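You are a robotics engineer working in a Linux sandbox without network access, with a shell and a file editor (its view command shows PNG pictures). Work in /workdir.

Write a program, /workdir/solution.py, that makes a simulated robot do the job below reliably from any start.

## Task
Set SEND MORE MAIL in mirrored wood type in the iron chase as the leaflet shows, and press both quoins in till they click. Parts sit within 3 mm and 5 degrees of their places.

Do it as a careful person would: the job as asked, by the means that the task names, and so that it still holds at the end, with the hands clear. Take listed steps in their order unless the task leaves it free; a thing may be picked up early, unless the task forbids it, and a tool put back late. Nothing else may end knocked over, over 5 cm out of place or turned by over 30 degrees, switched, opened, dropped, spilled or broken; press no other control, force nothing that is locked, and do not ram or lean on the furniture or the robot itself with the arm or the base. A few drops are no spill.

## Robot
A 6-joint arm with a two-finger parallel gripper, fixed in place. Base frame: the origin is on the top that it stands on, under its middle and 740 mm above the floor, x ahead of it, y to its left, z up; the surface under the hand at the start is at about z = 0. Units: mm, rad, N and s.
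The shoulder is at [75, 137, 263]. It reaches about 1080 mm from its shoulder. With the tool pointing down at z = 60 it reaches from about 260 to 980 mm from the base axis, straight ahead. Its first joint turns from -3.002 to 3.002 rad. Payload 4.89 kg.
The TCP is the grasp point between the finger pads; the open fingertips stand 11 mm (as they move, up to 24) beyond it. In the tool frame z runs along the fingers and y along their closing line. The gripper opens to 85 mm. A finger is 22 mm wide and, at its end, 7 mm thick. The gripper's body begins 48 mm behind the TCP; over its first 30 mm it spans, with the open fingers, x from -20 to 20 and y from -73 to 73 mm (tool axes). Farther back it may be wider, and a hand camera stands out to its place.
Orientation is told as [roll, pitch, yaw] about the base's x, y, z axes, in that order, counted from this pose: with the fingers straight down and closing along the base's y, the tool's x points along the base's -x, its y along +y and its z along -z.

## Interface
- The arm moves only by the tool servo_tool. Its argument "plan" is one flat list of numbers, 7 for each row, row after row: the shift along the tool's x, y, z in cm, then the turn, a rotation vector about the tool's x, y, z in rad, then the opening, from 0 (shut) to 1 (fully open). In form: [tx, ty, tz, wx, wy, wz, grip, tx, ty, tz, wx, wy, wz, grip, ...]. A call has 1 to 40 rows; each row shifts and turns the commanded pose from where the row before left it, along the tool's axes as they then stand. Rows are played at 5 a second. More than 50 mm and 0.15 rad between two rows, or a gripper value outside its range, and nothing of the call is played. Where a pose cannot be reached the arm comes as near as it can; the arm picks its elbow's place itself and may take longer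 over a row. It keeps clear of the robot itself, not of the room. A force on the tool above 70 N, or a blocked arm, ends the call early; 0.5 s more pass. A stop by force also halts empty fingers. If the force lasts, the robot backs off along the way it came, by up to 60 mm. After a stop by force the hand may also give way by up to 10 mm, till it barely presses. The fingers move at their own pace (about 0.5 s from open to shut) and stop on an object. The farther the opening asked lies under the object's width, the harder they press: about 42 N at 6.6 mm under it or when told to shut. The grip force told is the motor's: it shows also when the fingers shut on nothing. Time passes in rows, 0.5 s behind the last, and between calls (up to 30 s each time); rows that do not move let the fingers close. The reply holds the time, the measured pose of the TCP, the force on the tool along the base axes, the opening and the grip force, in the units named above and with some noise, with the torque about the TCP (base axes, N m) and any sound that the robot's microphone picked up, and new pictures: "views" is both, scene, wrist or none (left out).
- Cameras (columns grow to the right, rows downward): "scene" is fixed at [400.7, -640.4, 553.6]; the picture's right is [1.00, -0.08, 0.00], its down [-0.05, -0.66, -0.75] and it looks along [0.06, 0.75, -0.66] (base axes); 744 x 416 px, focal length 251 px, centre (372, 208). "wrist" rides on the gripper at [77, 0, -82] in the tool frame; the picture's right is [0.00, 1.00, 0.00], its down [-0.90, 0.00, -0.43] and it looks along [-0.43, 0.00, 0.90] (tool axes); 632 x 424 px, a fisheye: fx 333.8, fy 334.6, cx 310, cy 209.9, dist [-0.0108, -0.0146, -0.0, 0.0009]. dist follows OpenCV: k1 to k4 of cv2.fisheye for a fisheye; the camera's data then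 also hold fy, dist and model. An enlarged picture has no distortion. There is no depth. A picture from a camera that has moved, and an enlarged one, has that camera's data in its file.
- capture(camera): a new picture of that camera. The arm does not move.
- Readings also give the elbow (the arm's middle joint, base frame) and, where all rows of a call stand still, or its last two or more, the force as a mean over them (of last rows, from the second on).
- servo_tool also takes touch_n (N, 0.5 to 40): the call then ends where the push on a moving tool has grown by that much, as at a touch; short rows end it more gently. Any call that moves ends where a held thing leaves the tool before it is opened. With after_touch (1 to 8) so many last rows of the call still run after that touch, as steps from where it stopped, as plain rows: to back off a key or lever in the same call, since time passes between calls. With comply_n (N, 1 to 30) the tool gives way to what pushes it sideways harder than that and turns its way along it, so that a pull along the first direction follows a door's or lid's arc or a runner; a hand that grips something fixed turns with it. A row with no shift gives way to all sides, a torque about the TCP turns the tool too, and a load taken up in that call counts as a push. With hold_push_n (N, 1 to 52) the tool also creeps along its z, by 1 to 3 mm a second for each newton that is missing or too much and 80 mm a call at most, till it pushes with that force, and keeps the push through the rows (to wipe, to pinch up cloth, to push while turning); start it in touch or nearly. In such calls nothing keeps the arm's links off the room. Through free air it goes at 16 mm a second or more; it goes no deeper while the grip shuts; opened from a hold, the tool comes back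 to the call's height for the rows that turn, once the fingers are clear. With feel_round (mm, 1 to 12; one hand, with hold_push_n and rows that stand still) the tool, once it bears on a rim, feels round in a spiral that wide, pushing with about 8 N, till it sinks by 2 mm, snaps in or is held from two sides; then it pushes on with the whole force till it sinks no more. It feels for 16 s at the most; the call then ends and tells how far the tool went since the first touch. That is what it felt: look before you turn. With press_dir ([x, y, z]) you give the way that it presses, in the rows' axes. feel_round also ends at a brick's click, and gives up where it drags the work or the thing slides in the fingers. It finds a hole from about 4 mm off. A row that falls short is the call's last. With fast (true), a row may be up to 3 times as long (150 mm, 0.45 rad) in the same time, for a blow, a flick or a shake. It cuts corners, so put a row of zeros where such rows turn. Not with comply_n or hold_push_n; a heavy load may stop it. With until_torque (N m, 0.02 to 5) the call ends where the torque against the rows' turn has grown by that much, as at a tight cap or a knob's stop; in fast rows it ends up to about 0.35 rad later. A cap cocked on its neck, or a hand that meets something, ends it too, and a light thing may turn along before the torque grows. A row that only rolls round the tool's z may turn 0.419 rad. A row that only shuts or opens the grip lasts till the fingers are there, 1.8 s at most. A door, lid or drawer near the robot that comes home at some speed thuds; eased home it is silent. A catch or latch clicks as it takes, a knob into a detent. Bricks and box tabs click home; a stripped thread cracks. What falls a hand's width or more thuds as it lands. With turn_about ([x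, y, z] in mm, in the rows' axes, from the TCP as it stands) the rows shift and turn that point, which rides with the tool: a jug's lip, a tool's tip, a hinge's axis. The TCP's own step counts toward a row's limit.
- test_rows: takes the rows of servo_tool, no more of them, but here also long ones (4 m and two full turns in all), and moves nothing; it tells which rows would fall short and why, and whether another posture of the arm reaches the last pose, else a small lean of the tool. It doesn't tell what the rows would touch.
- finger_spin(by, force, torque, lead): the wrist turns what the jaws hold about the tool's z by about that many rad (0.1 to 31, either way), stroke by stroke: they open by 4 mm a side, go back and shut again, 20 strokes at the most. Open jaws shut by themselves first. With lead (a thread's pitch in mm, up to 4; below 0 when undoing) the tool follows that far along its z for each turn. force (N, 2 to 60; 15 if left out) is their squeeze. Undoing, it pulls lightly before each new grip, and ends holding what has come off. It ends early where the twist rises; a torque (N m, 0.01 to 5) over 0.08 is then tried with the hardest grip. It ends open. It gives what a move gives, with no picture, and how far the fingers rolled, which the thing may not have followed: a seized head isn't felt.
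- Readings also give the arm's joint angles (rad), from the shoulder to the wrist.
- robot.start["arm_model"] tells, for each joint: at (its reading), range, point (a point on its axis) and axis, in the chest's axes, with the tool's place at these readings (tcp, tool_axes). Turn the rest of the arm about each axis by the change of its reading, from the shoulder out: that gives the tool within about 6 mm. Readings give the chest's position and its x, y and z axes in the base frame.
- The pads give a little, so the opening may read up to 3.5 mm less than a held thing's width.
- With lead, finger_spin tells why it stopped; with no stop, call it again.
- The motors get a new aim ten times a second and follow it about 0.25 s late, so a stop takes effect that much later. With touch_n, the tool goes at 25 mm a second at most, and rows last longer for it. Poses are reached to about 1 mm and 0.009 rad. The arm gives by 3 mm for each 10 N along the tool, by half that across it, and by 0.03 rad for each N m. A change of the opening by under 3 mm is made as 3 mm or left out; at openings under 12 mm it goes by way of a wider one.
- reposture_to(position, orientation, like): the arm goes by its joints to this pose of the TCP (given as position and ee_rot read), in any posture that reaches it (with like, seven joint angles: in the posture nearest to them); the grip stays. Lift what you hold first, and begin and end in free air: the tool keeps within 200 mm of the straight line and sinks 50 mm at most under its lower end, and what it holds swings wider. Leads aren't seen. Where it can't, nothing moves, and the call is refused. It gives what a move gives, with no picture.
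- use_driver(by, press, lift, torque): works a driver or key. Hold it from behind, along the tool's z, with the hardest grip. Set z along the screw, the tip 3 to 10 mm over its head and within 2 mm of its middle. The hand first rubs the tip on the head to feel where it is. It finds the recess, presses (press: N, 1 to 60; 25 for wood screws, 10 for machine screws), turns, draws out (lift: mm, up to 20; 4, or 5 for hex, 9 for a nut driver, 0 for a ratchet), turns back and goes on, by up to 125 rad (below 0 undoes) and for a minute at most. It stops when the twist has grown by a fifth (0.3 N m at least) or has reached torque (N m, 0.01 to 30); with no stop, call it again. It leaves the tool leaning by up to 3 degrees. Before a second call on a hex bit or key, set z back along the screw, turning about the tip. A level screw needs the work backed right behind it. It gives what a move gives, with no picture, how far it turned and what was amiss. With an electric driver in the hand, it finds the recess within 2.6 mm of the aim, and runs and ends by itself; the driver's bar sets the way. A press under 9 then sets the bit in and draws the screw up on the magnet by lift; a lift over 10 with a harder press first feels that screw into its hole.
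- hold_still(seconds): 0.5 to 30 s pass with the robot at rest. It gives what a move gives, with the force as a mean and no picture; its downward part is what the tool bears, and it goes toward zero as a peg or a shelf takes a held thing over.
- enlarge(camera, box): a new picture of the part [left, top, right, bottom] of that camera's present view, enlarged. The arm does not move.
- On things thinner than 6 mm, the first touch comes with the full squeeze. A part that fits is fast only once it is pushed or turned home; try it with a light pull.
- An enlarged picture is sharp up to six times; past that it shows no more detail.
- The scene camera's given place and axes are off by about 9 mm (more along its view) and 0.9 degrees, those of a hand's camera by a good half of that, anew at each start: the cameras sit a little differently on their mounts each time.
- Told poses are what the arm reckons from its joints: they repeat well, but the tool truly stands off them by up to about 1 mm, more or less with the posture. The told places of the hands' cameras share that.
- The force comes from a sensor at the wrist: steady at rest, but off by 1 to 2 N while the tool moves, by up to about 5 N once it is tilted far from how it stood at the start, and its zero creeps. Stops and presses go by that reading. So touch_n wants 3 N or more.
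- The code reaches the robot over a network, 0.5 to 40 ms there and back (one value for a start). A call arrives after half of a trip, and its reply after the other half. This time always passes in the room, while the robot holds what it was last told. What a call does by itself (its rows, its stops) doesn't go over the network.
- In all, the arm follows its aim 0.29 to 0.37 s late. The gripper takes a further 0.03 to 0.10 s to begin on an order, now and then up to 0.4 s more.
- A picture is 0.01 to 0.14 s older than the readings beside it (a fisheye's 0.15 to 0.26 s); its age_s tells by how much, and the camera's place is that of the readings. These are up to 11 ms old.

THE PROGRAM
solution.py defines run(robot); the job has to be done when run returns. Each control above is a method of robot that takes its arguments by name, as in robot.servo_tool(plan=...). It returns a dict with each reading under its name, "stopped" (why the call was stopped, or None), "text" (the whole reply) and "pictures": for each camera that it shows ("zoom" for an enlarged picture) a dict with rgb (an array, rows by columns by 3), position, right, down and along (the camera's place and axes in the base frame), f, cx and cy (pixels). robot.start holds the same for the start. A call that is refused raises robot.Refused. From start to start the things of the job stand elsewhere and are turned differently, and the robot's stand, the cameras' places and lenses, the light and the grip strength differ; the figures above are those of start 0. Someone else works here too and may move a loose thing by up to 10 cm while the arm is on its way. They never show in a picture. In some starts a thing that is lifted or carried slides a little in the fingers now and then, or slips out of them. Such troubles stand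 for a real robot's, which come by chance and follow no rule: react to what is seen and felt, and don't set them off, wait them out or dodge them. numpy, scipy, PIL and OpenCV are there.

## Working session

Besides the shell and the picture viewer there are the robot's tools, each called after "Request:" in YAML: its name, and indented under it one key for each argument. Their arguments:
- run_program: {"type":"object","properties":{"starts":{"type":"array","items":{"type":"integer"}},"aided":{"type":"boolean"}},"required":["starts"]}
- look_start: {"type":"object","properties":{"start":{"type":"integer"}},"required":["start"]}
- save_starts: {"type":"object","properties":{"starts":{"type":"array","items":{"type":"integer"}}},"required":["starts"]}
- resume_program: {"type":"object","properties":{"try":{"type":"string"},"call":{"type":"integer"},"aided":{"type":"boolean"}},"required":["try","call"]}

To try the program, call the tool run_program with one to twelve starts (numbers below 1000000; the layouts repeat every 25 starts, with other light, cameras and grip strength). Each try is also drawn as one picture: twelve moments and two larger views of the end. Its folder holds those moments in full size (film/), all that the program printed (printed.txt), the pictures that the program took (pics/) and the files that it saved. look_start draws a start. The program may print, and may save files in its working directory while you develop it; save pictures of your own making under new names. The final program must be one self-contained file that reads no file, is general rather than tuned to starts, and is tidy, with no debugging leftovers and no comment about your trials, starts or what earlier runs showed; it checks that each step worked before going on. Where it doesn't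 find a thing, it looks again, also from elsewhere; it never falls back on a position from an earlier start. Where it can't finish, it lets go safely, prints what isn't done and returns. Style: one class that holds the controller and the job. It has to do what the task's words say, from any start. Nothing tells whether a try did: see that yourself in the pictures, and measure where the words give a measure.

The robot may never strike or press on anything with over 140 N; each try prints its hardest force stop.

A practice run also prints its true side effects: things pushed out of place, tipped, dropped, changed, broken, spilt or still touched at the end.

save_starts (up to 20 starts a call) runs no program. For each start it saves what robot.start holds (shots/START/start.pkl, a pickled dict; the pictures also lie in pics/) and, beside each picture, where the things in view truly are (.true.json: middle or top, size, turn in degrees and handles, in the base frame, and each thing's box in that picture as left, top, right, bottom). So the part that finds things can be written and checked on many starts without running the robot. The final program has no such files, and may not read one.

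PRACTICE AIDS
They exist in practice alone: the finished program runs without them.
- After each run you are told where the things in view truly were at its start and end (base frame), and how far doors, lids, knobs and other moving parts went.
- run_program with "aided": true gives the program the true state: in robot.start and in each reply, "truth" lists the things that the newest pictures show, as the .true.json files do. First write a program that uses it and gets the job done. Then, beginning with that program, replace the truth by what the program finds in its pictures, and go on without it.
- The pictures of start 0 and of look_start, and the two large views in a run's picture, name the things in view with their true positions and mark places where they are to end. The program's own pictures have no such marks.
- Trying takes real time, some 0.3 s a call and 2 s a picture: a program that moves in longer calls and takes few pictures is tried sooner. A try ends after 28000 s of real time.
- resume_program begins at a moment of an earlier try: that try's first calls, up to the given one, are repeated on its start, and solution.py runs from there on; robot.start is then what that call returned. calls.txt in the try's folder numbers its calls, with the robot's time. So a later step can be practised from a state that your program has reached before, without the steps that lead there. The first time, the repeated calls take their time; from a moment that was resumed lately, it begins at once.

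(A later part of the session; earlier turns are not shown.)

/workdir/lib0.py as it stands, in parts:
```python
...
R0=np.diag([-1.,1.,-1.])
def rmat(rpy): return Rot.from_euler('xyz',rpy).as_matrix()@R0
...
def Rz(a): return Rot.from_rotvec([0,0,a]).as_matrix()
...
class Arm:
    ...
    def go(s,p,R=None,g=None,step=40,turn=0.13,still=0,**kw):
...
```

View /workdir/v/l1.png

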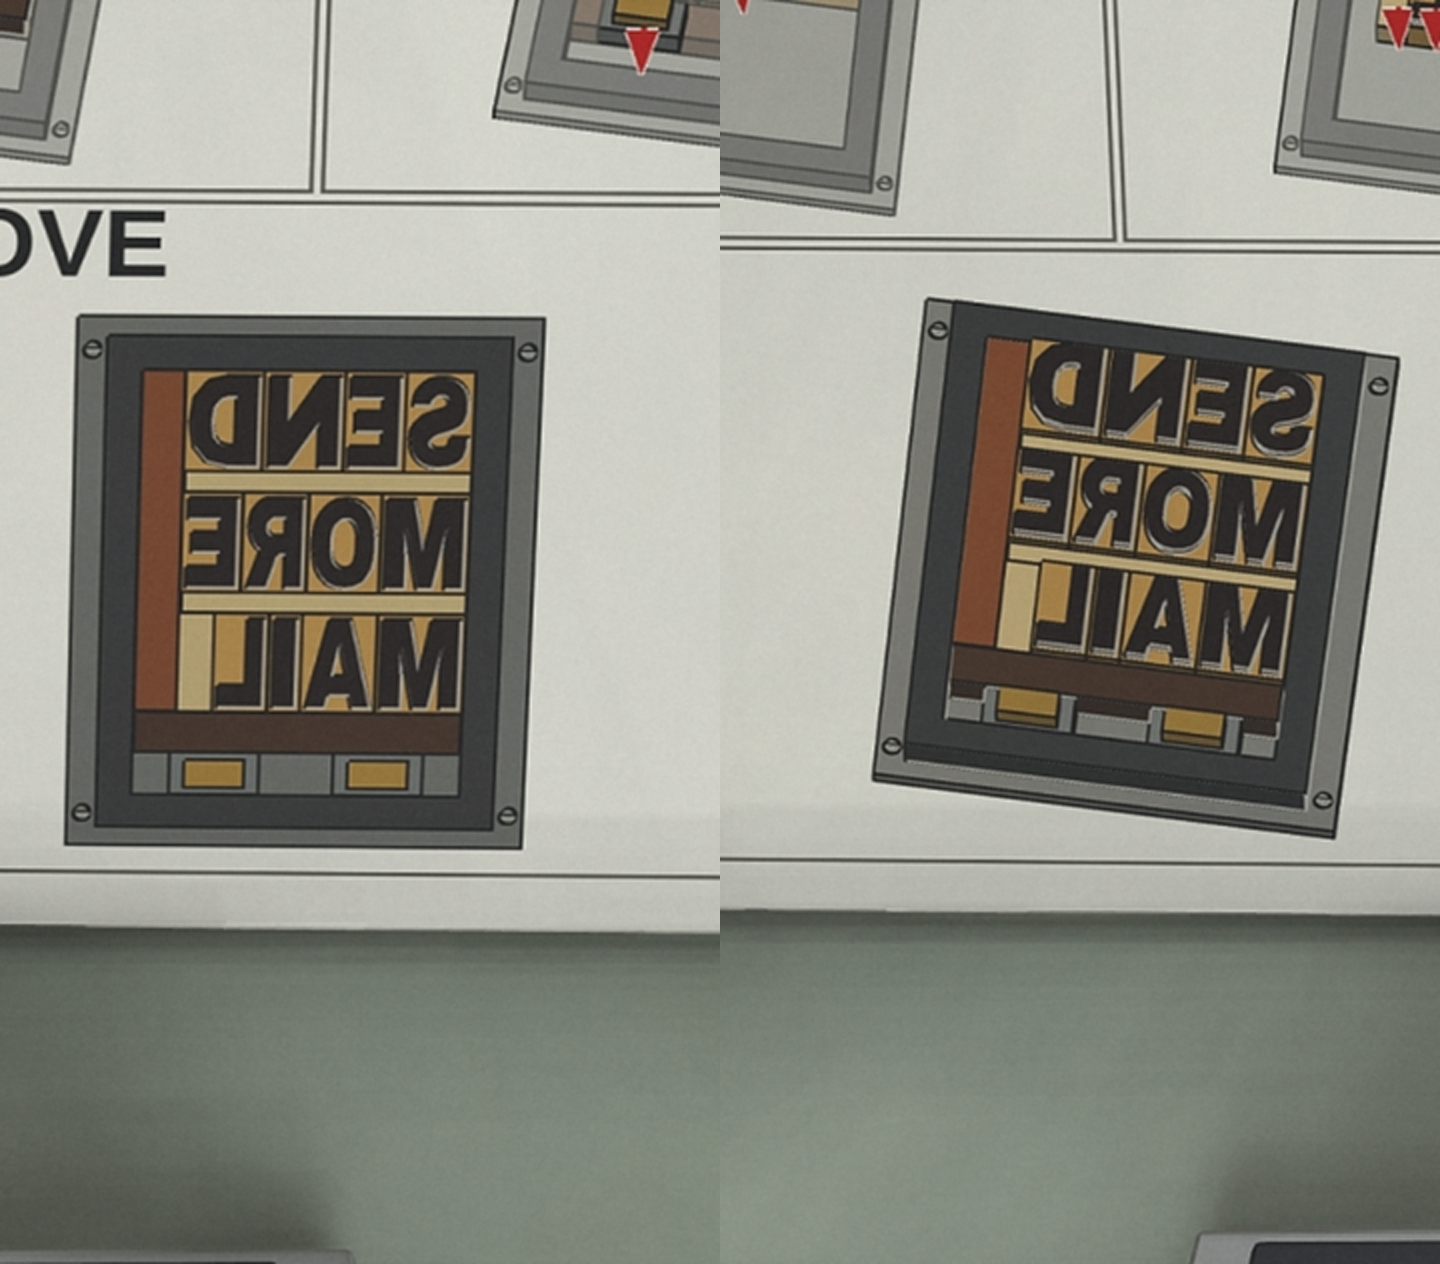

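View /workdir/v/l2.png

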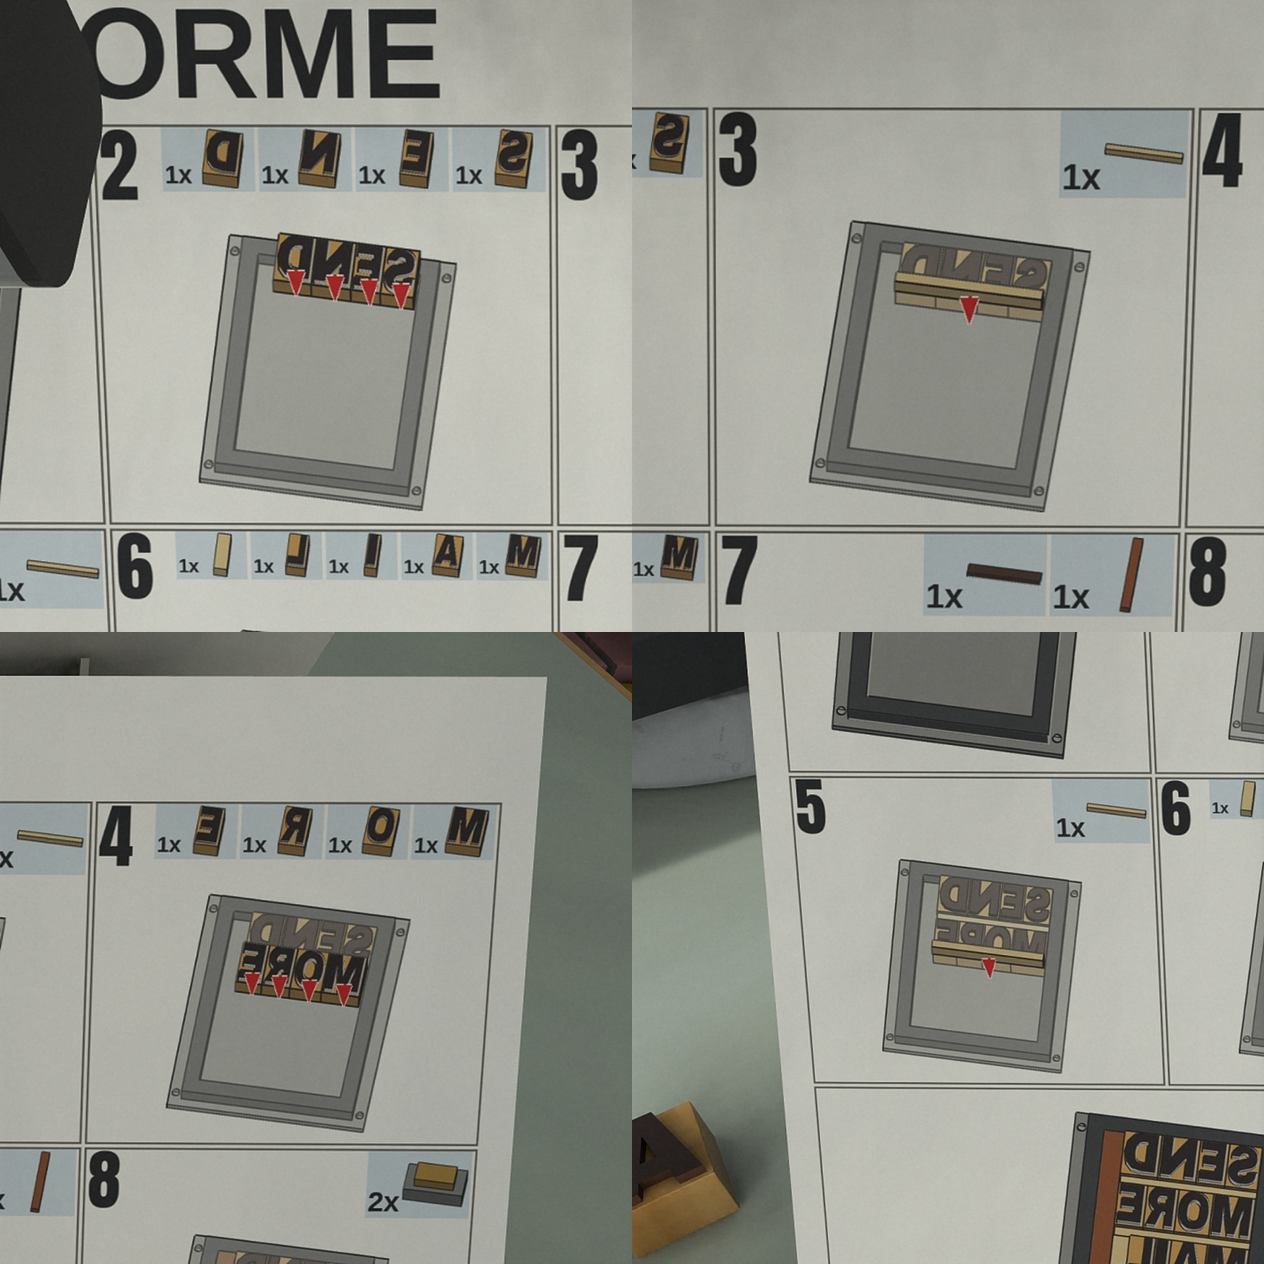

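View /workdir/v/l3.png

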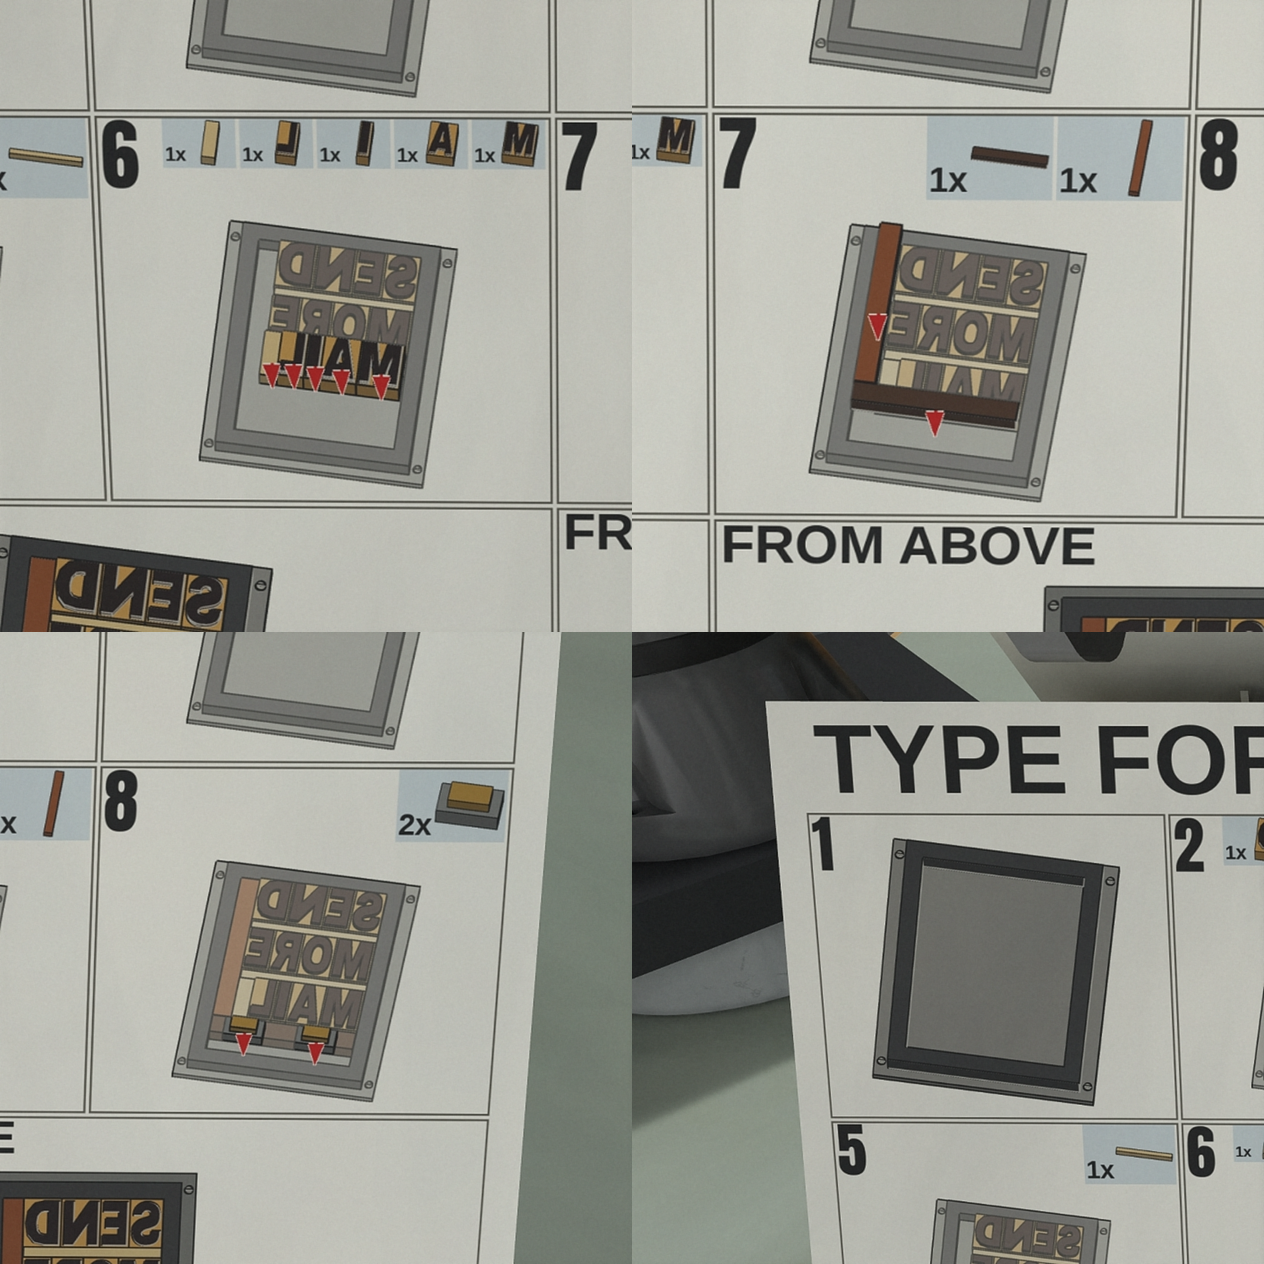

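```bash
cd /workdir
python3 -c "
import pickle,cv2,numpy as np
from lib0 import *
ims=[]
for s in range(12):
    d=pickle.load(open(f'shots/{s}/start.pkl','rb'))
    w=d['pictures']['wrist'];R=rmat(d['ee_rot'])
    print(s,np.round(R.T@(w['position']-d['position']),1),np.round(R.T@w['along'],4),np.round(R.T@w['right'],4),w['f'],w['fy'],w['cx'],w['cy'],w['dist'],d['joint angles'])
    ims.append(cv2.resize(w['rgb'][:,:,::-1],None,fx=.6,fy=.6,interpolation=cv2.INTER_AREA))
cv2.imwrite('v/w.png',np.vstack([np.hstack(ims[i*4:i*4+4]) for i in range(3)]))
"
cat lib0.py > solution.py; cat >> solution.py <<'E'
def project(c,P):
    d=np.asarray(P,float)-c['position']; x,y,z=d@c['right'],d@c['down'],d@c['along']
    r=np.hypot(x,y); th=np.arctan2(r,z); k=c['dist']
    t=th*(1+k[0]*th**2+k[1]*th**4+k[2]*th**6+k[3]*th**8)
    return c['cx']+c['f']*t*x/r, c['cy']+c['fy']*t*y/r
def zoom(robot,c,pts):
    u,v=project(c,np.array(pts))
    return robot.enlarge(camera='wrist',box=[int(max(0,u.min())),int(max(0,v.min())),int(min(632,u.max())),int(min(424,v.max()))])
def run(robot):
    a=Arm(robot)
    a.go([456,90,420])
    C=np.array([763,-64,0.])
    a.go([760,-64,400])
    box=[C+Rz(np.radians(44.5))@np.array([sx*100,sy*120,0]) for sx in(-1,1) for sy in(-1,1)]
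    for yaw,h,back in [(0,220,30),(-70,220,30),(-135,220,30),(45,220,30),(134.5,220,30),(134.5,130,0),(44.5,130,0),(-45.5,130,0),(-45.5,130,80)]:
        R=Rz(np.radians(yaw))@R0
        p=C+np.array([0,0,h])+R[:,0]*back
        if abs(yaw-45)<1 and h==220: a.go(p,Rz(-.7)@R0)
        r=a.go(p,R,still=2,views='wrist')
        zoom(robot,r['pictures']['wrist'],box)
    Q=np.array([827,65,8.])
    for yaw,back in [(0,-60),(-90,0),(90,0),(150,0)]:
        R=Rz(np.radians(yaw))@R0
        if yaw==90: a.go(a.p,R0)
        r=a.go(Q+np.array([0,0,60])+R[:,0]*back,R,still=2,views='wrist')
        zoom(robot,r['pictures']['wrist'],[Q+np.array([sx*30,sy*30,0]) for sx in(-1,1) for sy in(-1,1)])
E
```

```text
0 [ 76.5  -0.5 -81.7] [-4.314e-01 -3.000e-04  9.022e-01] [1.e-04 1.e+00 4.e-04] 333.8 334.6 310.0 209.9 [-0.0108 -0.0146 -0.      0.0009] [-0.112, -0.236, 0.0, 2.028, 1.794, 1.571, -0.112]
1 [ 76.7  -0.2 -82.1] [-0.4309 -0.0017  0.9024] [-0.0016  1.      0.0011] 333.8 334.6 310.0 209.9 [-0.0108 -0.0146 -0.      0.0009] [0.567, 0.068, 0.0, 1.923, 1.991, 1.571, 0.567]
2 [ 77.7  -0.2 -81.3] [-4.320e-01  4.000e-04  9.019e-01] [ 1.e-04  1.e+00 -5.e-04] 333.8 334.6 310.0 209.9 [-0.0108 -0.0146 -0.      0.0009] [-1.148, 0.237, 0.0, 1.56, 1.798, 1.571, -1.148]
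3 [ 76.5  -0.1 -81.9] [-0.4293  0.0011  0.9032] [-1.0e-04  1.0e+00 -1.2e-03] 333.8 334.6 310.0 209.9 [-0.0108 -0.0146 -0.      0.0009] [0.031, -0.042, 0.0, 1.939, 1.897, 1.571, 0.031]
4 [ 76.3  -0.3 -81.9] [-4.297e-01 -7.000e-04  9.030e-01] [-1.1e-03  1.0e+00  3.0e-04] 333.8 334.6 310.0 209.9 [-0.0108 -0.0146 -0.      0.0009] [-1.58, -0.019, 0.0, 2.098, 2.079, 1.571, -1.578]
5 [ 76.6  -0.1 -81.8] [-0.4298 -0.0011  0.9029] [-4.e-04  1.e+00  1.e-03] 333.8 334.6 310.0 209.9 [-0.0108 -0.0146 -0.      0.0009] [0.012, -0.003, 0.0, 1.82, 1.815, 1.571, 0.014]
6 [ 77.1  -0.1 -81.8] [-4.323e-01  8.000e-04  9.017e-01] [ 0.e+00  1.e+00 -8.e-04] 333.8 334.6 310.0 209.9 [-0.0108 -0.0146 -0.      0.0009] [-0.283, 0.162, 0.0, 1.7, 1.862, 1.571, -0.283]
7 [ 76.9   0.6 -81.9] [-4.316e-01 -9.000e-04  9.021e-01] [-3.e-04  1.e+00  9.e-04] 333.8 334.6 310.0 209.9 [-0.0108 -0.0146 -0.      0.0009] [0.265, 0.166, 0.0, 1.92, 2.086, 1.571, 0.267]
8 [ 76.7   0.3 -82.2] [-4.310e-01 -8.000e-04  9.023e-01] [-9.e-04  1.e+00  3.e-04] 333.8 334.6 310.0 209.9 [-0.0108 -0.0146 -0.      0.0009] [-0.49, 0.028, 0.0, 2.032, 2.059, 1.571, -0.49]
9 [ 76.2   0.2 -82. ] [-4.293e-01 -9.000e-04  9.032e-01] [-1.e-04  1.e+00  9.e-04] 333.8 334.6 310.0 209.9 [-0.0108 -0.0146 -0.      0.0009] [-1.758, 0.291, 0.0, 1.696, 1.986, 1.571, -1.758]
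10 [ 76.3   0.3 -81.9] [-0.4302  0.      0.9028] [5.e-04 1.e+00 2.e-04] 333.8 334.6 310.0 209.9 [-0.0108 -0.0146 -0.      0.0009] [-0.082, 0.648, 0.0, 1.473, 2.121, 1.571, -0.082]
11 [ 77.1   0.2 -81.6] [-0.4309  0.0014  0.9024] [ 3.e-03  1.e+00 -2.e-04] 333.8 334.6 310.0 209.9 [-0.0108 -0.0146 -0.      0.0009] [-0.922, -0.157, 0.0, 2.145, 1.986, 1.569, -0.922]
```

Request:
run_program:
  starts: [0]

```text
start 0: the program ran to its end; ended at 49 s after 30 calls; force stops 0; side effects: none; picture: runs/006_start0/film.png
truly, at the start (base frame, mm): side furniture strip middle [917.0, -63.0, 8.0], turned 36.0 degrees; letter s block middle [747.0, -319.0, 12.0], turned -57.0 degrees; letter e block middle [719.0, -251.0, 12.0], turned -12.0 degrees; letter n block middle [663.0, -217.0, 12.0], turned 105.0 degrees; letter d block middle [506.0, -429.0, 12.0], turned -88.0 degrees; thin reglet strip middle [961.0, 187.0, 4.0], turned -137.0 degrees; letter m block middle [616.0, -515.0, 12.0], turned 96.0 degrees; letter o block middle [903.0, -315.0, 12.0], turned 99.0 degrees; letter r block middle [533.0, -157.0, 12.0], turned -2.0 degrees; letter e block middle [896.0, -187.0, 12.0], turned -109.0 degrees; thin reglet strip middle [1081.0, -171.0, 4.0], turned 13.0 degrees; letter m block middle [583.0, -370.0, 12.0], turned 27.0 degrees; letter a block middle [381.0, -135.0, 12.0], turned 86.0 degrees; letter i block middle [611.0, -259.0, 12.0], turned 25.0 degrees; letter l block middle [819.0, -283.0, 12.0], turned 33.0 degrees; blank spacer middle [826.0, 119.0, 8.0], turned 146.0 degrees
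truly, at the end (base frame, mm): side furniture strip middle [917.0, -63.0, 8.0], turned 36.0 degrees; letter s block middle [747.0, -319.0, 12.0], turned -57.0 degrees; letter e block middle [719.0, -251.0, 12.0], turned -12.0 degrees; letter n block middle [663.0, -217.0, 12.0], turned 105.0 degrees; letter d block middle [506.0, -429.0, 12.0], turned -88.0 degrees; thin reglet strip middle [961.0, 187.0, 4.0], turned -137.0 degrees; letter m block middle [616.0, -515.0, 12.0], turned 96.0 degrees; letter o block middle [903.0, -315.0, 12.0], turned 99.0 degrees; letter r block middle [533.0, -157.0, 12.0], turned -2.0 degrees; letter e block middle [896.0, -187.0, 12.0], turned -109.0 degrees; thin reglet strip middle [1081.0, -171.0, 4.0], turned 13.0 degrees; letter m block middle [583.0, -370.0, 12.0], turned 27.0 degrees; letter a block middle [381.0, -135.0, 12.0], turned 86.0 degrees; letter i block middle [611.0, -259.0, 12.0], turned 25.0 degrees; letter l block middle [819.0, -283.0, 12.0], turned 33.0 degrees; blank spacer middle [826.0, 119.0, 8.0], turned 146.0 degrees
go [456  90 420] err [0.  0.1 0.3] [ 0.    -0.002  0.   ] F [0.0, -0.4, 0.3] op 85.2 0.1 t 1.1 None
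go [760 -64 400] err [ 0.1 -0.2  0.7] [0.    0.002 0.   ] F [-0.2, 0.0, 0.3] op 85.2 0.0 t 3.6 None
go [733. -64. 220.] err [-0.4 -0.3  0.9] [0. 0. 0.] F [0.0, 0.2, 0.7] op 85.2 0.1 t 5.6 None
go [752.7 -35.8 220. ] err [-0.2  0.2  0.5] [-0.001  0.003 -0.   ] F [0.0, -0.3, 0.3] op 85.2 0.0 t 8.7 None
go [784.2 -42.8 220. ] err [-0.3 -0.   0.4] [ 0.     0.003 -0.002] F [-0.7, 0.2, 0.1] op 85.2 0.1 t 11.7 None
go [741.8 -85.2 220. ] err [-1.1  0.1 -0.3] [-0.003 -0.001  0.004] F [0.0, 0.5, 0.5] op 85.2 0.0 t 15.0 None
go [741.8 -85.2 220. ] err [-0.9  0.1  0.8] [ 0.003 -0.003 -0.001] F [0.4, -0.4, 0.3] op 85.2 0.0 t 18.4 None
go [784.  -85.4 220. ] err [-0.3  0.1 -0.3] [ 0.003 -0.    -0.001] F [-0.5, 0.1, 0.2] op 85.2 0.0 t 22.1 None
go [763. -64. 130.] err [-0.5 -0.4  0.3] [ 0.003 -0.    -0.001] F [0.6, -0.3, 0.8] op 85.2 0.1 t 23.9 None
go [763. -64. 130.] err [-0.5 -0.4  0.1] [-0.001 -0.004 -0.001] F [0.1, -0.1, 0.3] op 85.2 0.0 t 27.6 None
go [763. -64. 130.] err [-0.5 -0.3 -0.1] [-0.001 -0.001  0.   ] F [-0.1, 0.0, 0.7] op 85.2 0.0 t 31.3 None
go [706.9  -6.9 130. ] err [-0.4  0.4  0.5] [-0.001 -0.001  0.   ] F [0.3, -0.2, 0.0] op 85.2 0.0 t 33.0 None
go [887.  65.  68.] err [-0.4  0.6  0.1] [-0.002  0.003  0.   ] F [-0.5, -0.1, 0.2] op 85.2 0.1 t 35.5 None
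go [827.  65.  68.] err [-0.3 -0.3  0. ] [-0.002 -0.002  0.004] F [0.3, -0.2, 0.0] op 85.2 0.1 t 39.3 None
go [827.  65.  68.] err [-0.2 -0.1 -0.2] [ 0.003 -0.002 -0.003] F [0.1, -0.2, 0.4] op 85.2 0.1 t 42.6 None
go [827.  65.  68.] err [-0.1  0.  -0.3] [0.    0.    0.002] F [0.5, 0.3, 0.5] op 85.2 0.0 t 46.2 None
go [827.  65.  68.] err [ 0.   0.2 -0.3] [0.    0.    0.004] F [0.2, -0.2, 0.4] op 85.2 0.1 t 49.2 None
```

View /workdir/v/w.png

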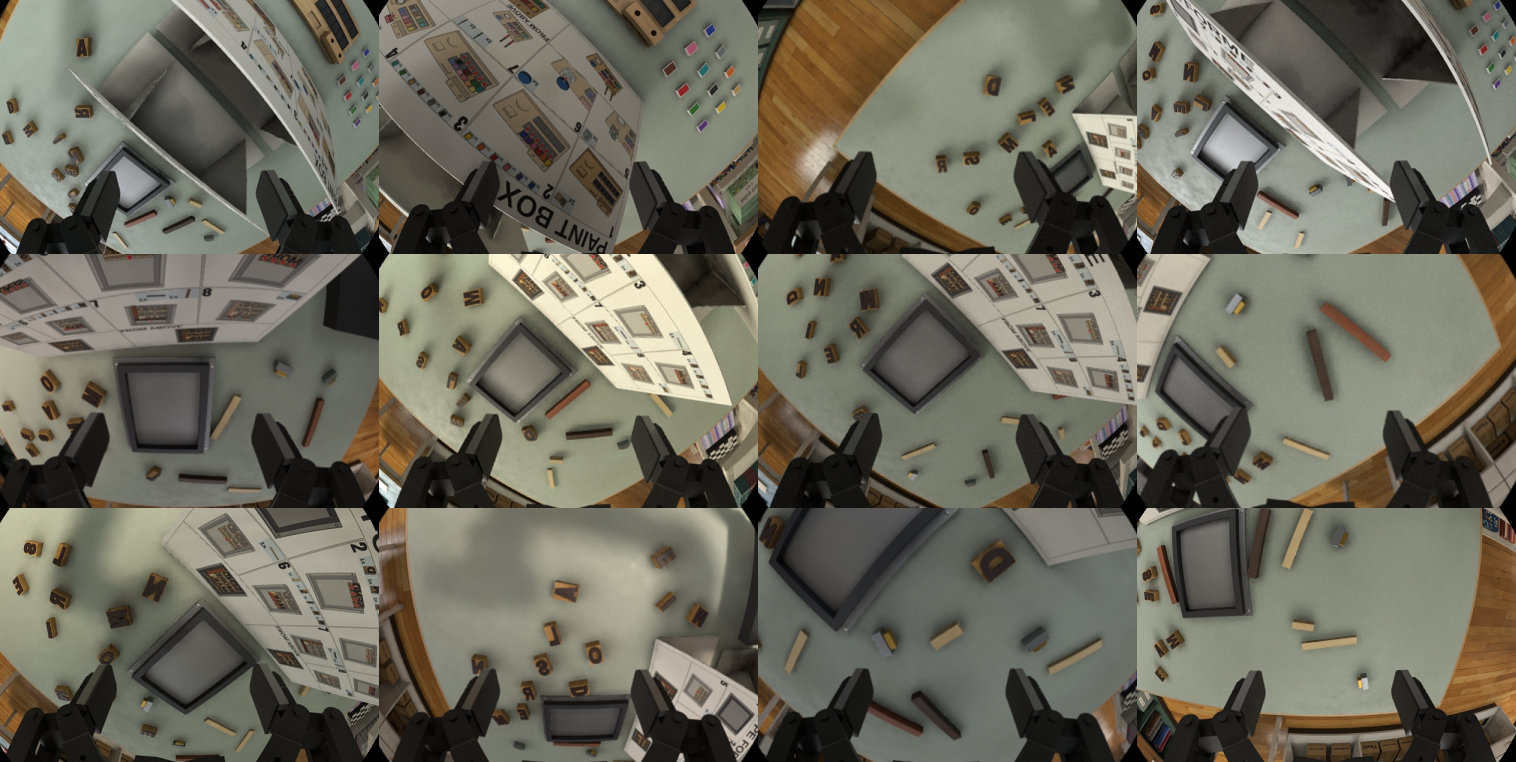

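```bash
cd /workdir; cat > mont.py <<'E'
import sys,cv2,numpy as np
def mont(files,out,cols=3,w=500):
    ims=[]
    for f in files:
        i=cv2.imread(f) if isinstance(f,str) else f
        s=w/max(i.shape[1],i.shape[0]*1.0); i=cv2.resize(i,None,fx=s,fy=s,interpolation=cv2.INTER_AREA if s<1 else cv2.INTER_CUBIC)
        if isinstance(f,str): cv2.putText(i,f.split('/')[-1][:-4],(3,14),0,.5,(0,255,255),1)
        ims.append(i)
    h=max(i.shape[0] for i in ims); rows=(len(ims)+cols-1)//cols
    o=np.zeros((rows*h,cols*(w+1),3),np.uint8)
    for k,i in enumerate(ims): o[k//cols*h:k//cols*h+i.shape[0],k%cols*(w+1):k%cols*(w+1)+i.shape[1]]=i
    cv2.imwrite(out,o)
if __name__=='__main__':
    mont(sys.argv[4:],sys.argv[1],int(sys.argv[2]),int(sys.argv[3]))
E
ls runs/006_start0/pics/*zoom.png | wc -l; python3 mont.py v/a.png 3 500 $(ls runs/006_start0/pics/*zoom.png | head -9);  python3 mont.py v/b.png 2 600 $(ls runs/006_start0/pics/*zoom.png | tail -4)
```

```text
13
```

View /workdir/v/a.png

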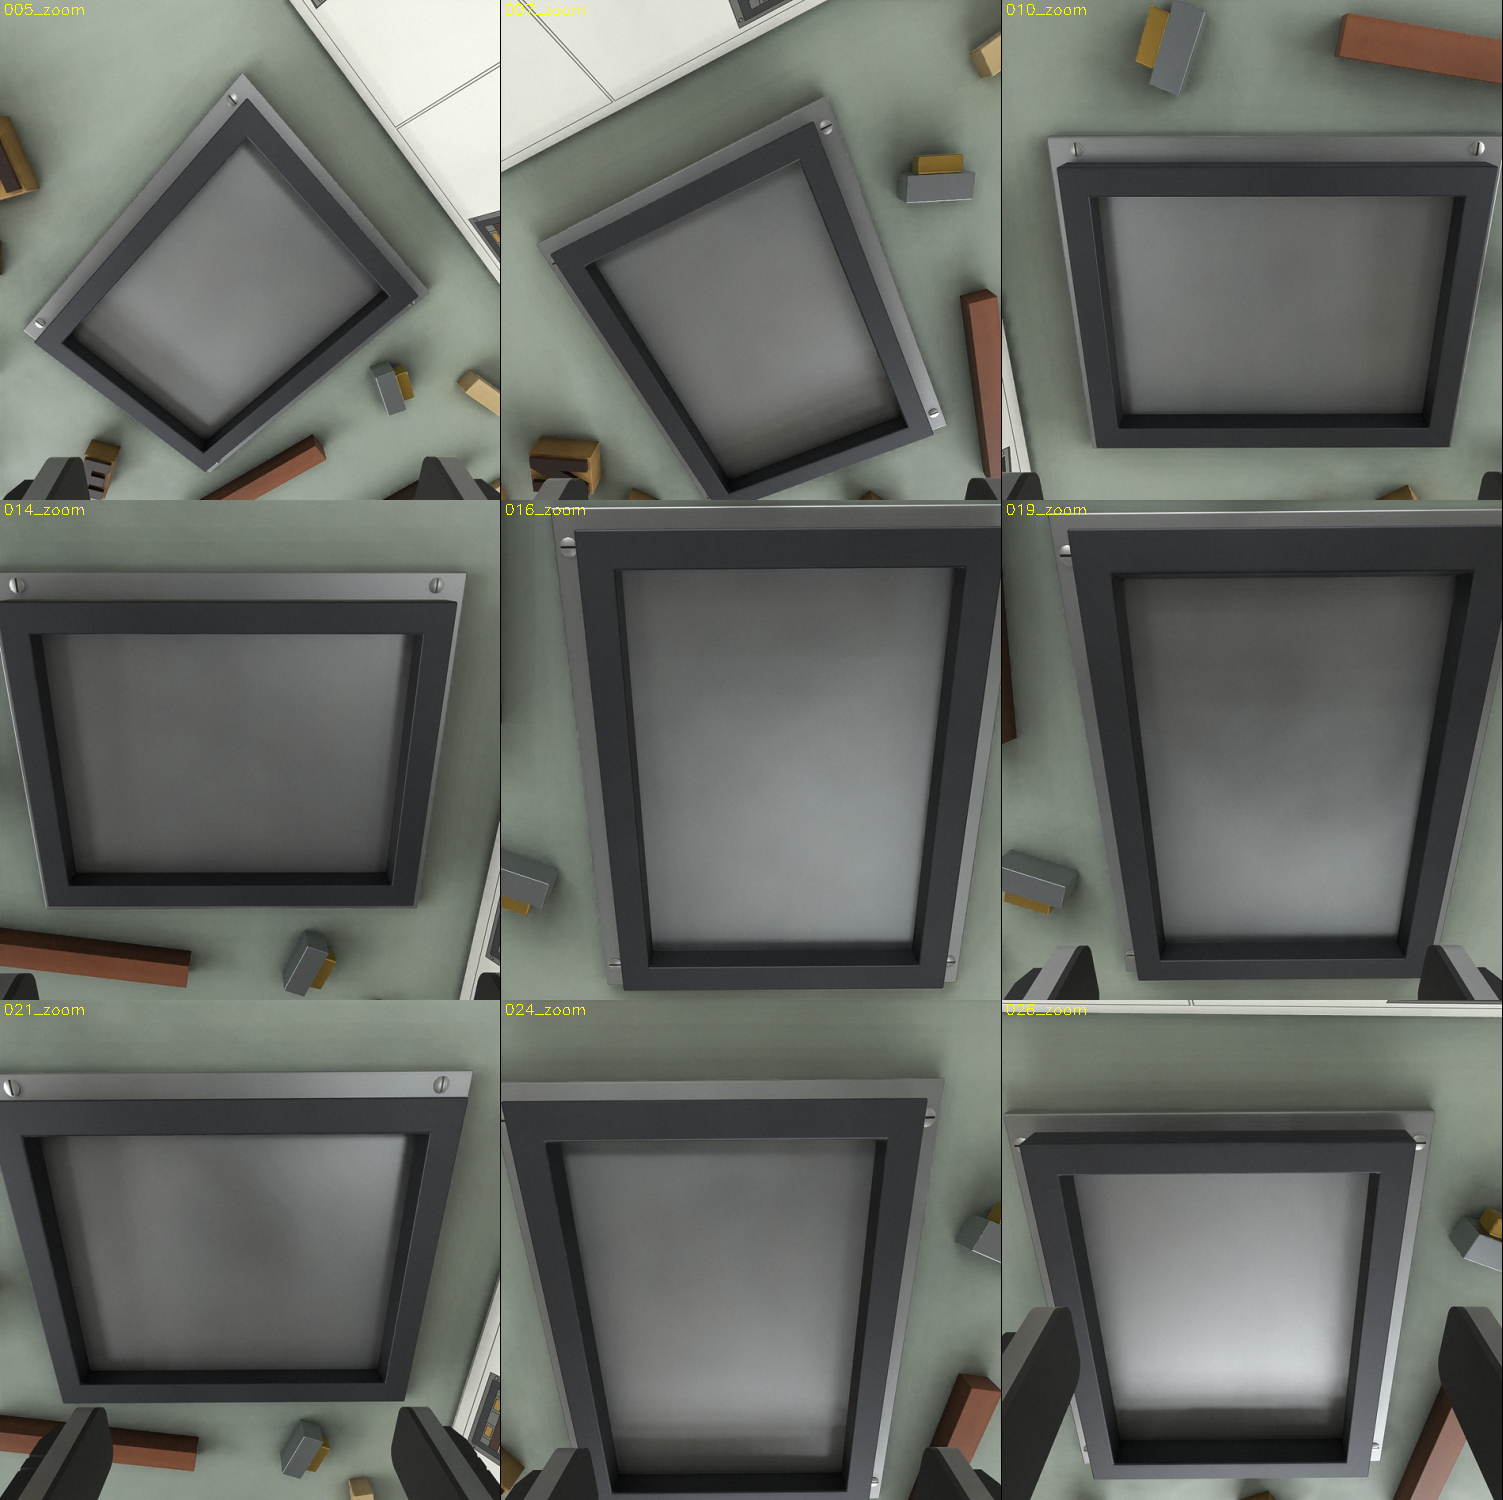

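View /workdir/v/b.png

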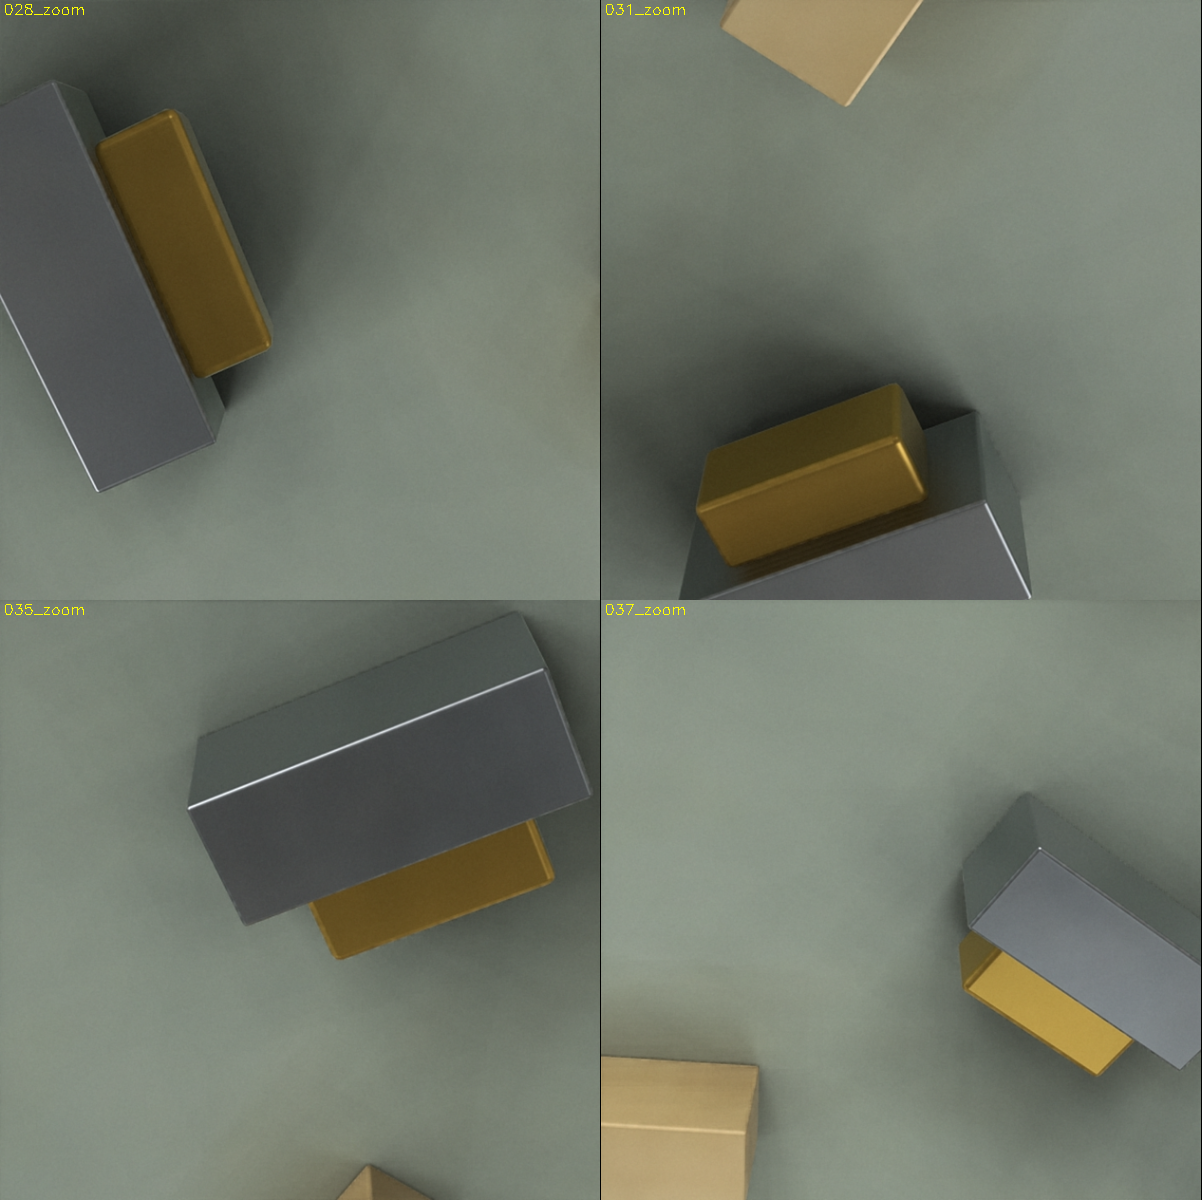

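```bash
cd /workdir; cat > dv.py <<'E'
import json,glob,cv2,numpy as np
from scipy.spatial.transform import Rotation as Rot
from scipy.ndimage import map_coordinates, gaussian_filter
from scipy.optimize import least_squares
def load(f):
    c=json.load(open(f[:-4]+'.json'))
    c={k:(np.array(v) if isinstance(v,list) else v) for k,v in c.items()}
    c['rgb']=cv2.imread(f)[:,:,::-1].copy(); c['file']=f; return c
def pose(c,he):
    R=np.array([c['right'],c['down'],c['along']]).T
    U,_,V=np.linalg.svd(R);R=U@V
    return c['position']+R@he[:3],R@Rot.from_rotvec(he[3:]).as_matrix()
def proj(c,P,he):
    p,R=pose(c,he); d=(P-p)@R
    if 'dist' in c:
        r=np.hypot(d[...,0],d[...,1]); th=np.arctan2(r,d[...,2]); k=c['dist']
        t=th*(1+k[0]*th**2+k[1]*th**4+k[2]*th**6+k[3]*th**8)/np.maximum(r,1e-9)
        return np.stack([c['cx']+c['f']*t*d[...,0], c['cy']+c['fy']*t*d[...,1]],-1)
    return np.stack([c['cx']+c['f']*d[...,0]/d[...,2], c['cy']+c['f']*d[...,1]/d[...,2]],-1)
def Rz(a): return Rot.from_rotvec([0,0,a]).as_matrix()
def ortho(c,he,cen,yaw,z,w,h,res):
    x,y=np.meshgrid((np.arange(int(w/res))+.5)*res-w/2,h/2-(np.arange(int(h/res))+.5)*res)
    P=np.stack([x,y,0*x],-1)@Rz(yaw).T+np.array([cen[0],cen[1],z])
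    uv=proj(c,P,he).astype(np.float32)-0.5
    return cv2.remap(c['rgb'],uv[...,0],uv[...,1],cv2.INTER_LINEAR)
E
cat > fit0.py <<'E'
from dv import *
cs=[load(f) for f in sorted(glob.glob('runs/006_start0/pics/*zoom.png'))[:9]]
for c in cs: print(c['rgb'].shape,c['f'],c['cx'],c['cy'])
# params: he(6), cx,cy,yaw, iw,il,ow,ol,ztop,zfloor
def segs(q,cam):
    x,y,yaw,iw,il,ow,ol,zt,zf=q
    lc=Rz(yaw).T@(cam-np.array([x,y,0])); out=[]
    t=np.linspace(-.85,.85,25)
    for ax in (0,1):
        for s in (-1,1):
            hi,li=((iw,il),(il,iw))[ax]; ho,lo=((ow,ol),(ol,ow))[ax]
            def mk(h,l,z,sign,kind):
                P=np.zeros((len(t),3));P[:,ax]=s*h/2;P[:,1-ax]=t*l/2;P[:,2]=z
                n=np.zeros(3);n[ax]=s*sign
                out.append((P@Rz(yaw).T+[x,y,0],Rz(yaw)@n,kind))
            a=s*lc[ax]
            if a<ho/2-5: mk(ho,lo,zt,1,'ot')
            elif a>ho/2+5: mk(ho,lo,zf,1,'ob')
            if a>hi/2+5: mk(hi,li,zt,-1,'it')
            elif a<hi/2-5:
                mk(hi,li,zf,-1,'ib')
                if a<hi/2-40: mk(hi,li,zt,1,'it2')
    return out
he=np.zeros(6); q=np.array([763,-64,np.radians(44.5),133,182,163,212,20,4.])
for it,rng in enumerate([9,7,4,2,1.2,1,1]):
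    obs=[]
    for k,c in enumerate(cs):
        g=gaussian_filter(np.log(c['rgb'].astype(float).mean(2)+8),1)
        for j,(P,n,kind) in enumerate(segs(q,c['position'])):
            if kind=='it2' and rng>2: continue
            s=np.linspace(-rng,rng,81)
            uv=proj(c,P[:,None]+s[None,:,None]*n,he)-.5
            ok=(uv.min((1,2))>2)&(uv[...,0].max(1)<g.shape[1]-3)&(uv[...,1].max(1)<g.shape[0]-3)
            g=gaussian_filter(c['rgb'].astype(float).mean(2),1) if j==0 and rng<3 else g
            v=map_coordinates(g,[uv[...,1],uv[...,0]],order=3,mode='nearest'); d=np.gradient(v,axis=1)
            i=d.argmax(1); ok&=(i>0)&(i<80)
            obs.append((k,j,kind,ok,uv[np.arange(len(P)),i]+.5))
    camz=[c['position'] for c in cs]; q0=q.copy()
    def res(x,split=False):
        he=x[:6]*[1,1,1,.01,.01,.01];q=x[6:]; r=[]
        S=[None]*len(cs)
        for k,j,kind,ok,uv in obs:
            if S[k] is None: S[k]=segs(q,camz[k]+0*q[:3]+np.r_[q[:2]-q0[:2],0])
            if len(S[k])<=j or S[k][j][2]!=kind: r.append(np.zeros(ok.sum()));continue
            P,n,_=S[k][j]; a=proj(cs[k],P,he); tn=a[-1]-a[0]; tn/=np.linalg.norm(tn)
            sc=np.linalg.norm(P.mean(0)-camz[k])/cs[k]['f']
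            r.append((((uv-a)@[-tn[1],tn[0]])*sc)[ok])
        return r if split else np.concatenate(r+[x[:6]*[.02,.02,.02,.2,.2,.2],[(q[8]-4)*(1 if it<3 else .05)]])
    s=least_squares(res,np.r_[he/[1,1,1,.01,.01,.01],q],loss='soft_l1',f_scale=.2)
    he=s.x[:6]*[1,1,1,.01,.01,.01];q=s.x[6:]
    print(np.round(s.x,2),np.degrees(q[2]),np.median(np.abs(s.fun)))
for (k,j,kind,ok,uv),r in zip(obs,res(s.x,True)):
    if j==0: print('\n',k,end=' ')
    if len(r): print(f'{kind}:{np.median(r):.2f}',end=' ')
np.save('he0.npy',he)
E
python3 fit0.py
```

```text
(632, 632, 3) 554.5 312.0 444.7
(632, 632, 3) 624.3 339.9 455.0
(632, 632, 3) 722.5 317.1 423.7
(632, 632, 3) 722.5 314.5 424.8
(632, 632, 3) 846.0 315.8 454.0
(632, 632, 3) 547.9 317.1 431.7
(632, 632, 3) 477.9 312.4 400.0
(632, 632, 3) 543.7 315.8 435.6
(632, 632, 3) 615.9 317.1 240.3
[-2.4000e-01  8.7000e-01  5.0000e-02 -1.2000e-01  5.0000e-02 -1.8000e-01
  7.6206e+02 -6.9080e+01  8.0000e-01  1.3411e+02  1.8218e+02  1.6246e+02
  2.1139e+02  1.9980e+01  4.0400e+00] 45.804226676208906 2.451176018155908
[-1.7500e+00  4.8700e+00 -5.2000e-01  1.1300e+00  3.3000e-01  3.5000e-01
  7.6177e+02 -7.2820e+01  7.9000e-01  1.3662e+02  1.8251e+02  1.6406e+02
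  2.0798e+02  2.0230e+01  4.2700e+00] 45.10606317678667 1.7029966644458412
[-3.2100e+00  9.4110e+01 -1.9057e+02  7.4000e-01  9.9000e-01 -1.3200e+00
  7.6158e+02 -7.3720e+01  8.0000e-01  1.3569e+02  1.8182e+02  1.6615e+02
  2.0826e+02  2.2952e+02  2.1574e+02] 45.98908268173868 0.6128597963227198
[-3.2100e+00  1.0099e+02 -2.0450e+02  6.6000e-01  1.0000e+00 -9.2000e-01
  7.6167e+02 -7.3680e+01  8.0000e-01  1.3504e+02  1.8087e+02  1.6624e+02
  2.0807e+02  2.4569e+02  2.3265e+02] 45.715574780279674 0.3743883638850418
[-3.3100e+00  1.0108e+02 -2.0319e+02  8.6000e-01  9.7000e-01 -3.3000e-01
  7.6162e+02 -7.3720e+01  7.9000e-01  1.3500e+02  1.8051e+02  1.6619e+02
  2.0808e+02  2.4436e+02  2.3149e+02] 45.367731714506306 0.18480891699048635
[-3.1900e+00  1.0134e+02 -2.0254e+02  1.0200e+00  8.7000e-01  1.4000e-01
  7.6161e+02 -7.3740e+01  7.9000e-01  1.3504e+02  1.8032e+02  1.6609e+02
  2.0824e+02  2.4366e+02  2.3092e+02] 45.08173708967167 0.1651307930191545
[-3.0800e+00  1.0138e+02 -2.0179e+02  1.1200e+00  8.0000e-01  4.0000e-01
  7.6162e+02 -7.3760e+01  7.8000e-01  1.3499e+02  1.8019e+02  1.6598e+02
  2.0845e+02  2.4288e+02  2.3018e+02] 44.936613166410154 0.16592832151201378

 0 ot:-0.31 it2:0.18 ot:-0.09 ib:-0.32 it2:0.07 ot:-0.04 ib:-0.08 
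 1 ot:-0.01 ib:-0.26 it2:0.26 ot:-0.11 ib:0.11 ot:-0.53 ib:0.12 it2:0.26 it:-0.14 
 2 ot:-0.08 ib:-0.21 it2:0.40 ob:-0.15 it:-0.10 ot:-0.07 ib:-0.10 it2:-0.00 ot:-0.12 ib:-0.21 it2:-0.20 
 3 ob:0.18 it:-0.08 ot:-0.11 ib:-0.11 ot:-0.11 ib:0.04 it2:0.18 ib:-0.09 it2:-0.17 
 4 ot:0.01 ib:-0.11 it2:0.13 ot:0.08 ib:-0.03 it2:0.07 it:-0.07 ot:0.17 it2:0.01 
 5 ot:-0.08 ib:0.01 it2:0.22 ot:-0.29 ib:-0.21 it2:-0.04 ot:0.17 ib:0.07 ot:0.05 ib:0.11 it2:0.07 
 6 ot:0.10 it2:0.37 ot:0.22 ib:-0.11 it2:-0.17 ot:0.03 it2:0.27 
 7 ot:-0.07 ib:0.06 it2:0.32 ot:0.05 ib:0.18 it2:-0.03 ot:-0.15 ib:-0.25 it2:0.01 ot:0.17 ib:0.03 
 8 ot:-0.12 ib:-0.11 it2:0.15 ot:0.07 ib:0.10 it2:-0.26 ot:0.07 ib:0.01 it2:0.03 ob:0.02 it:0.09 
```

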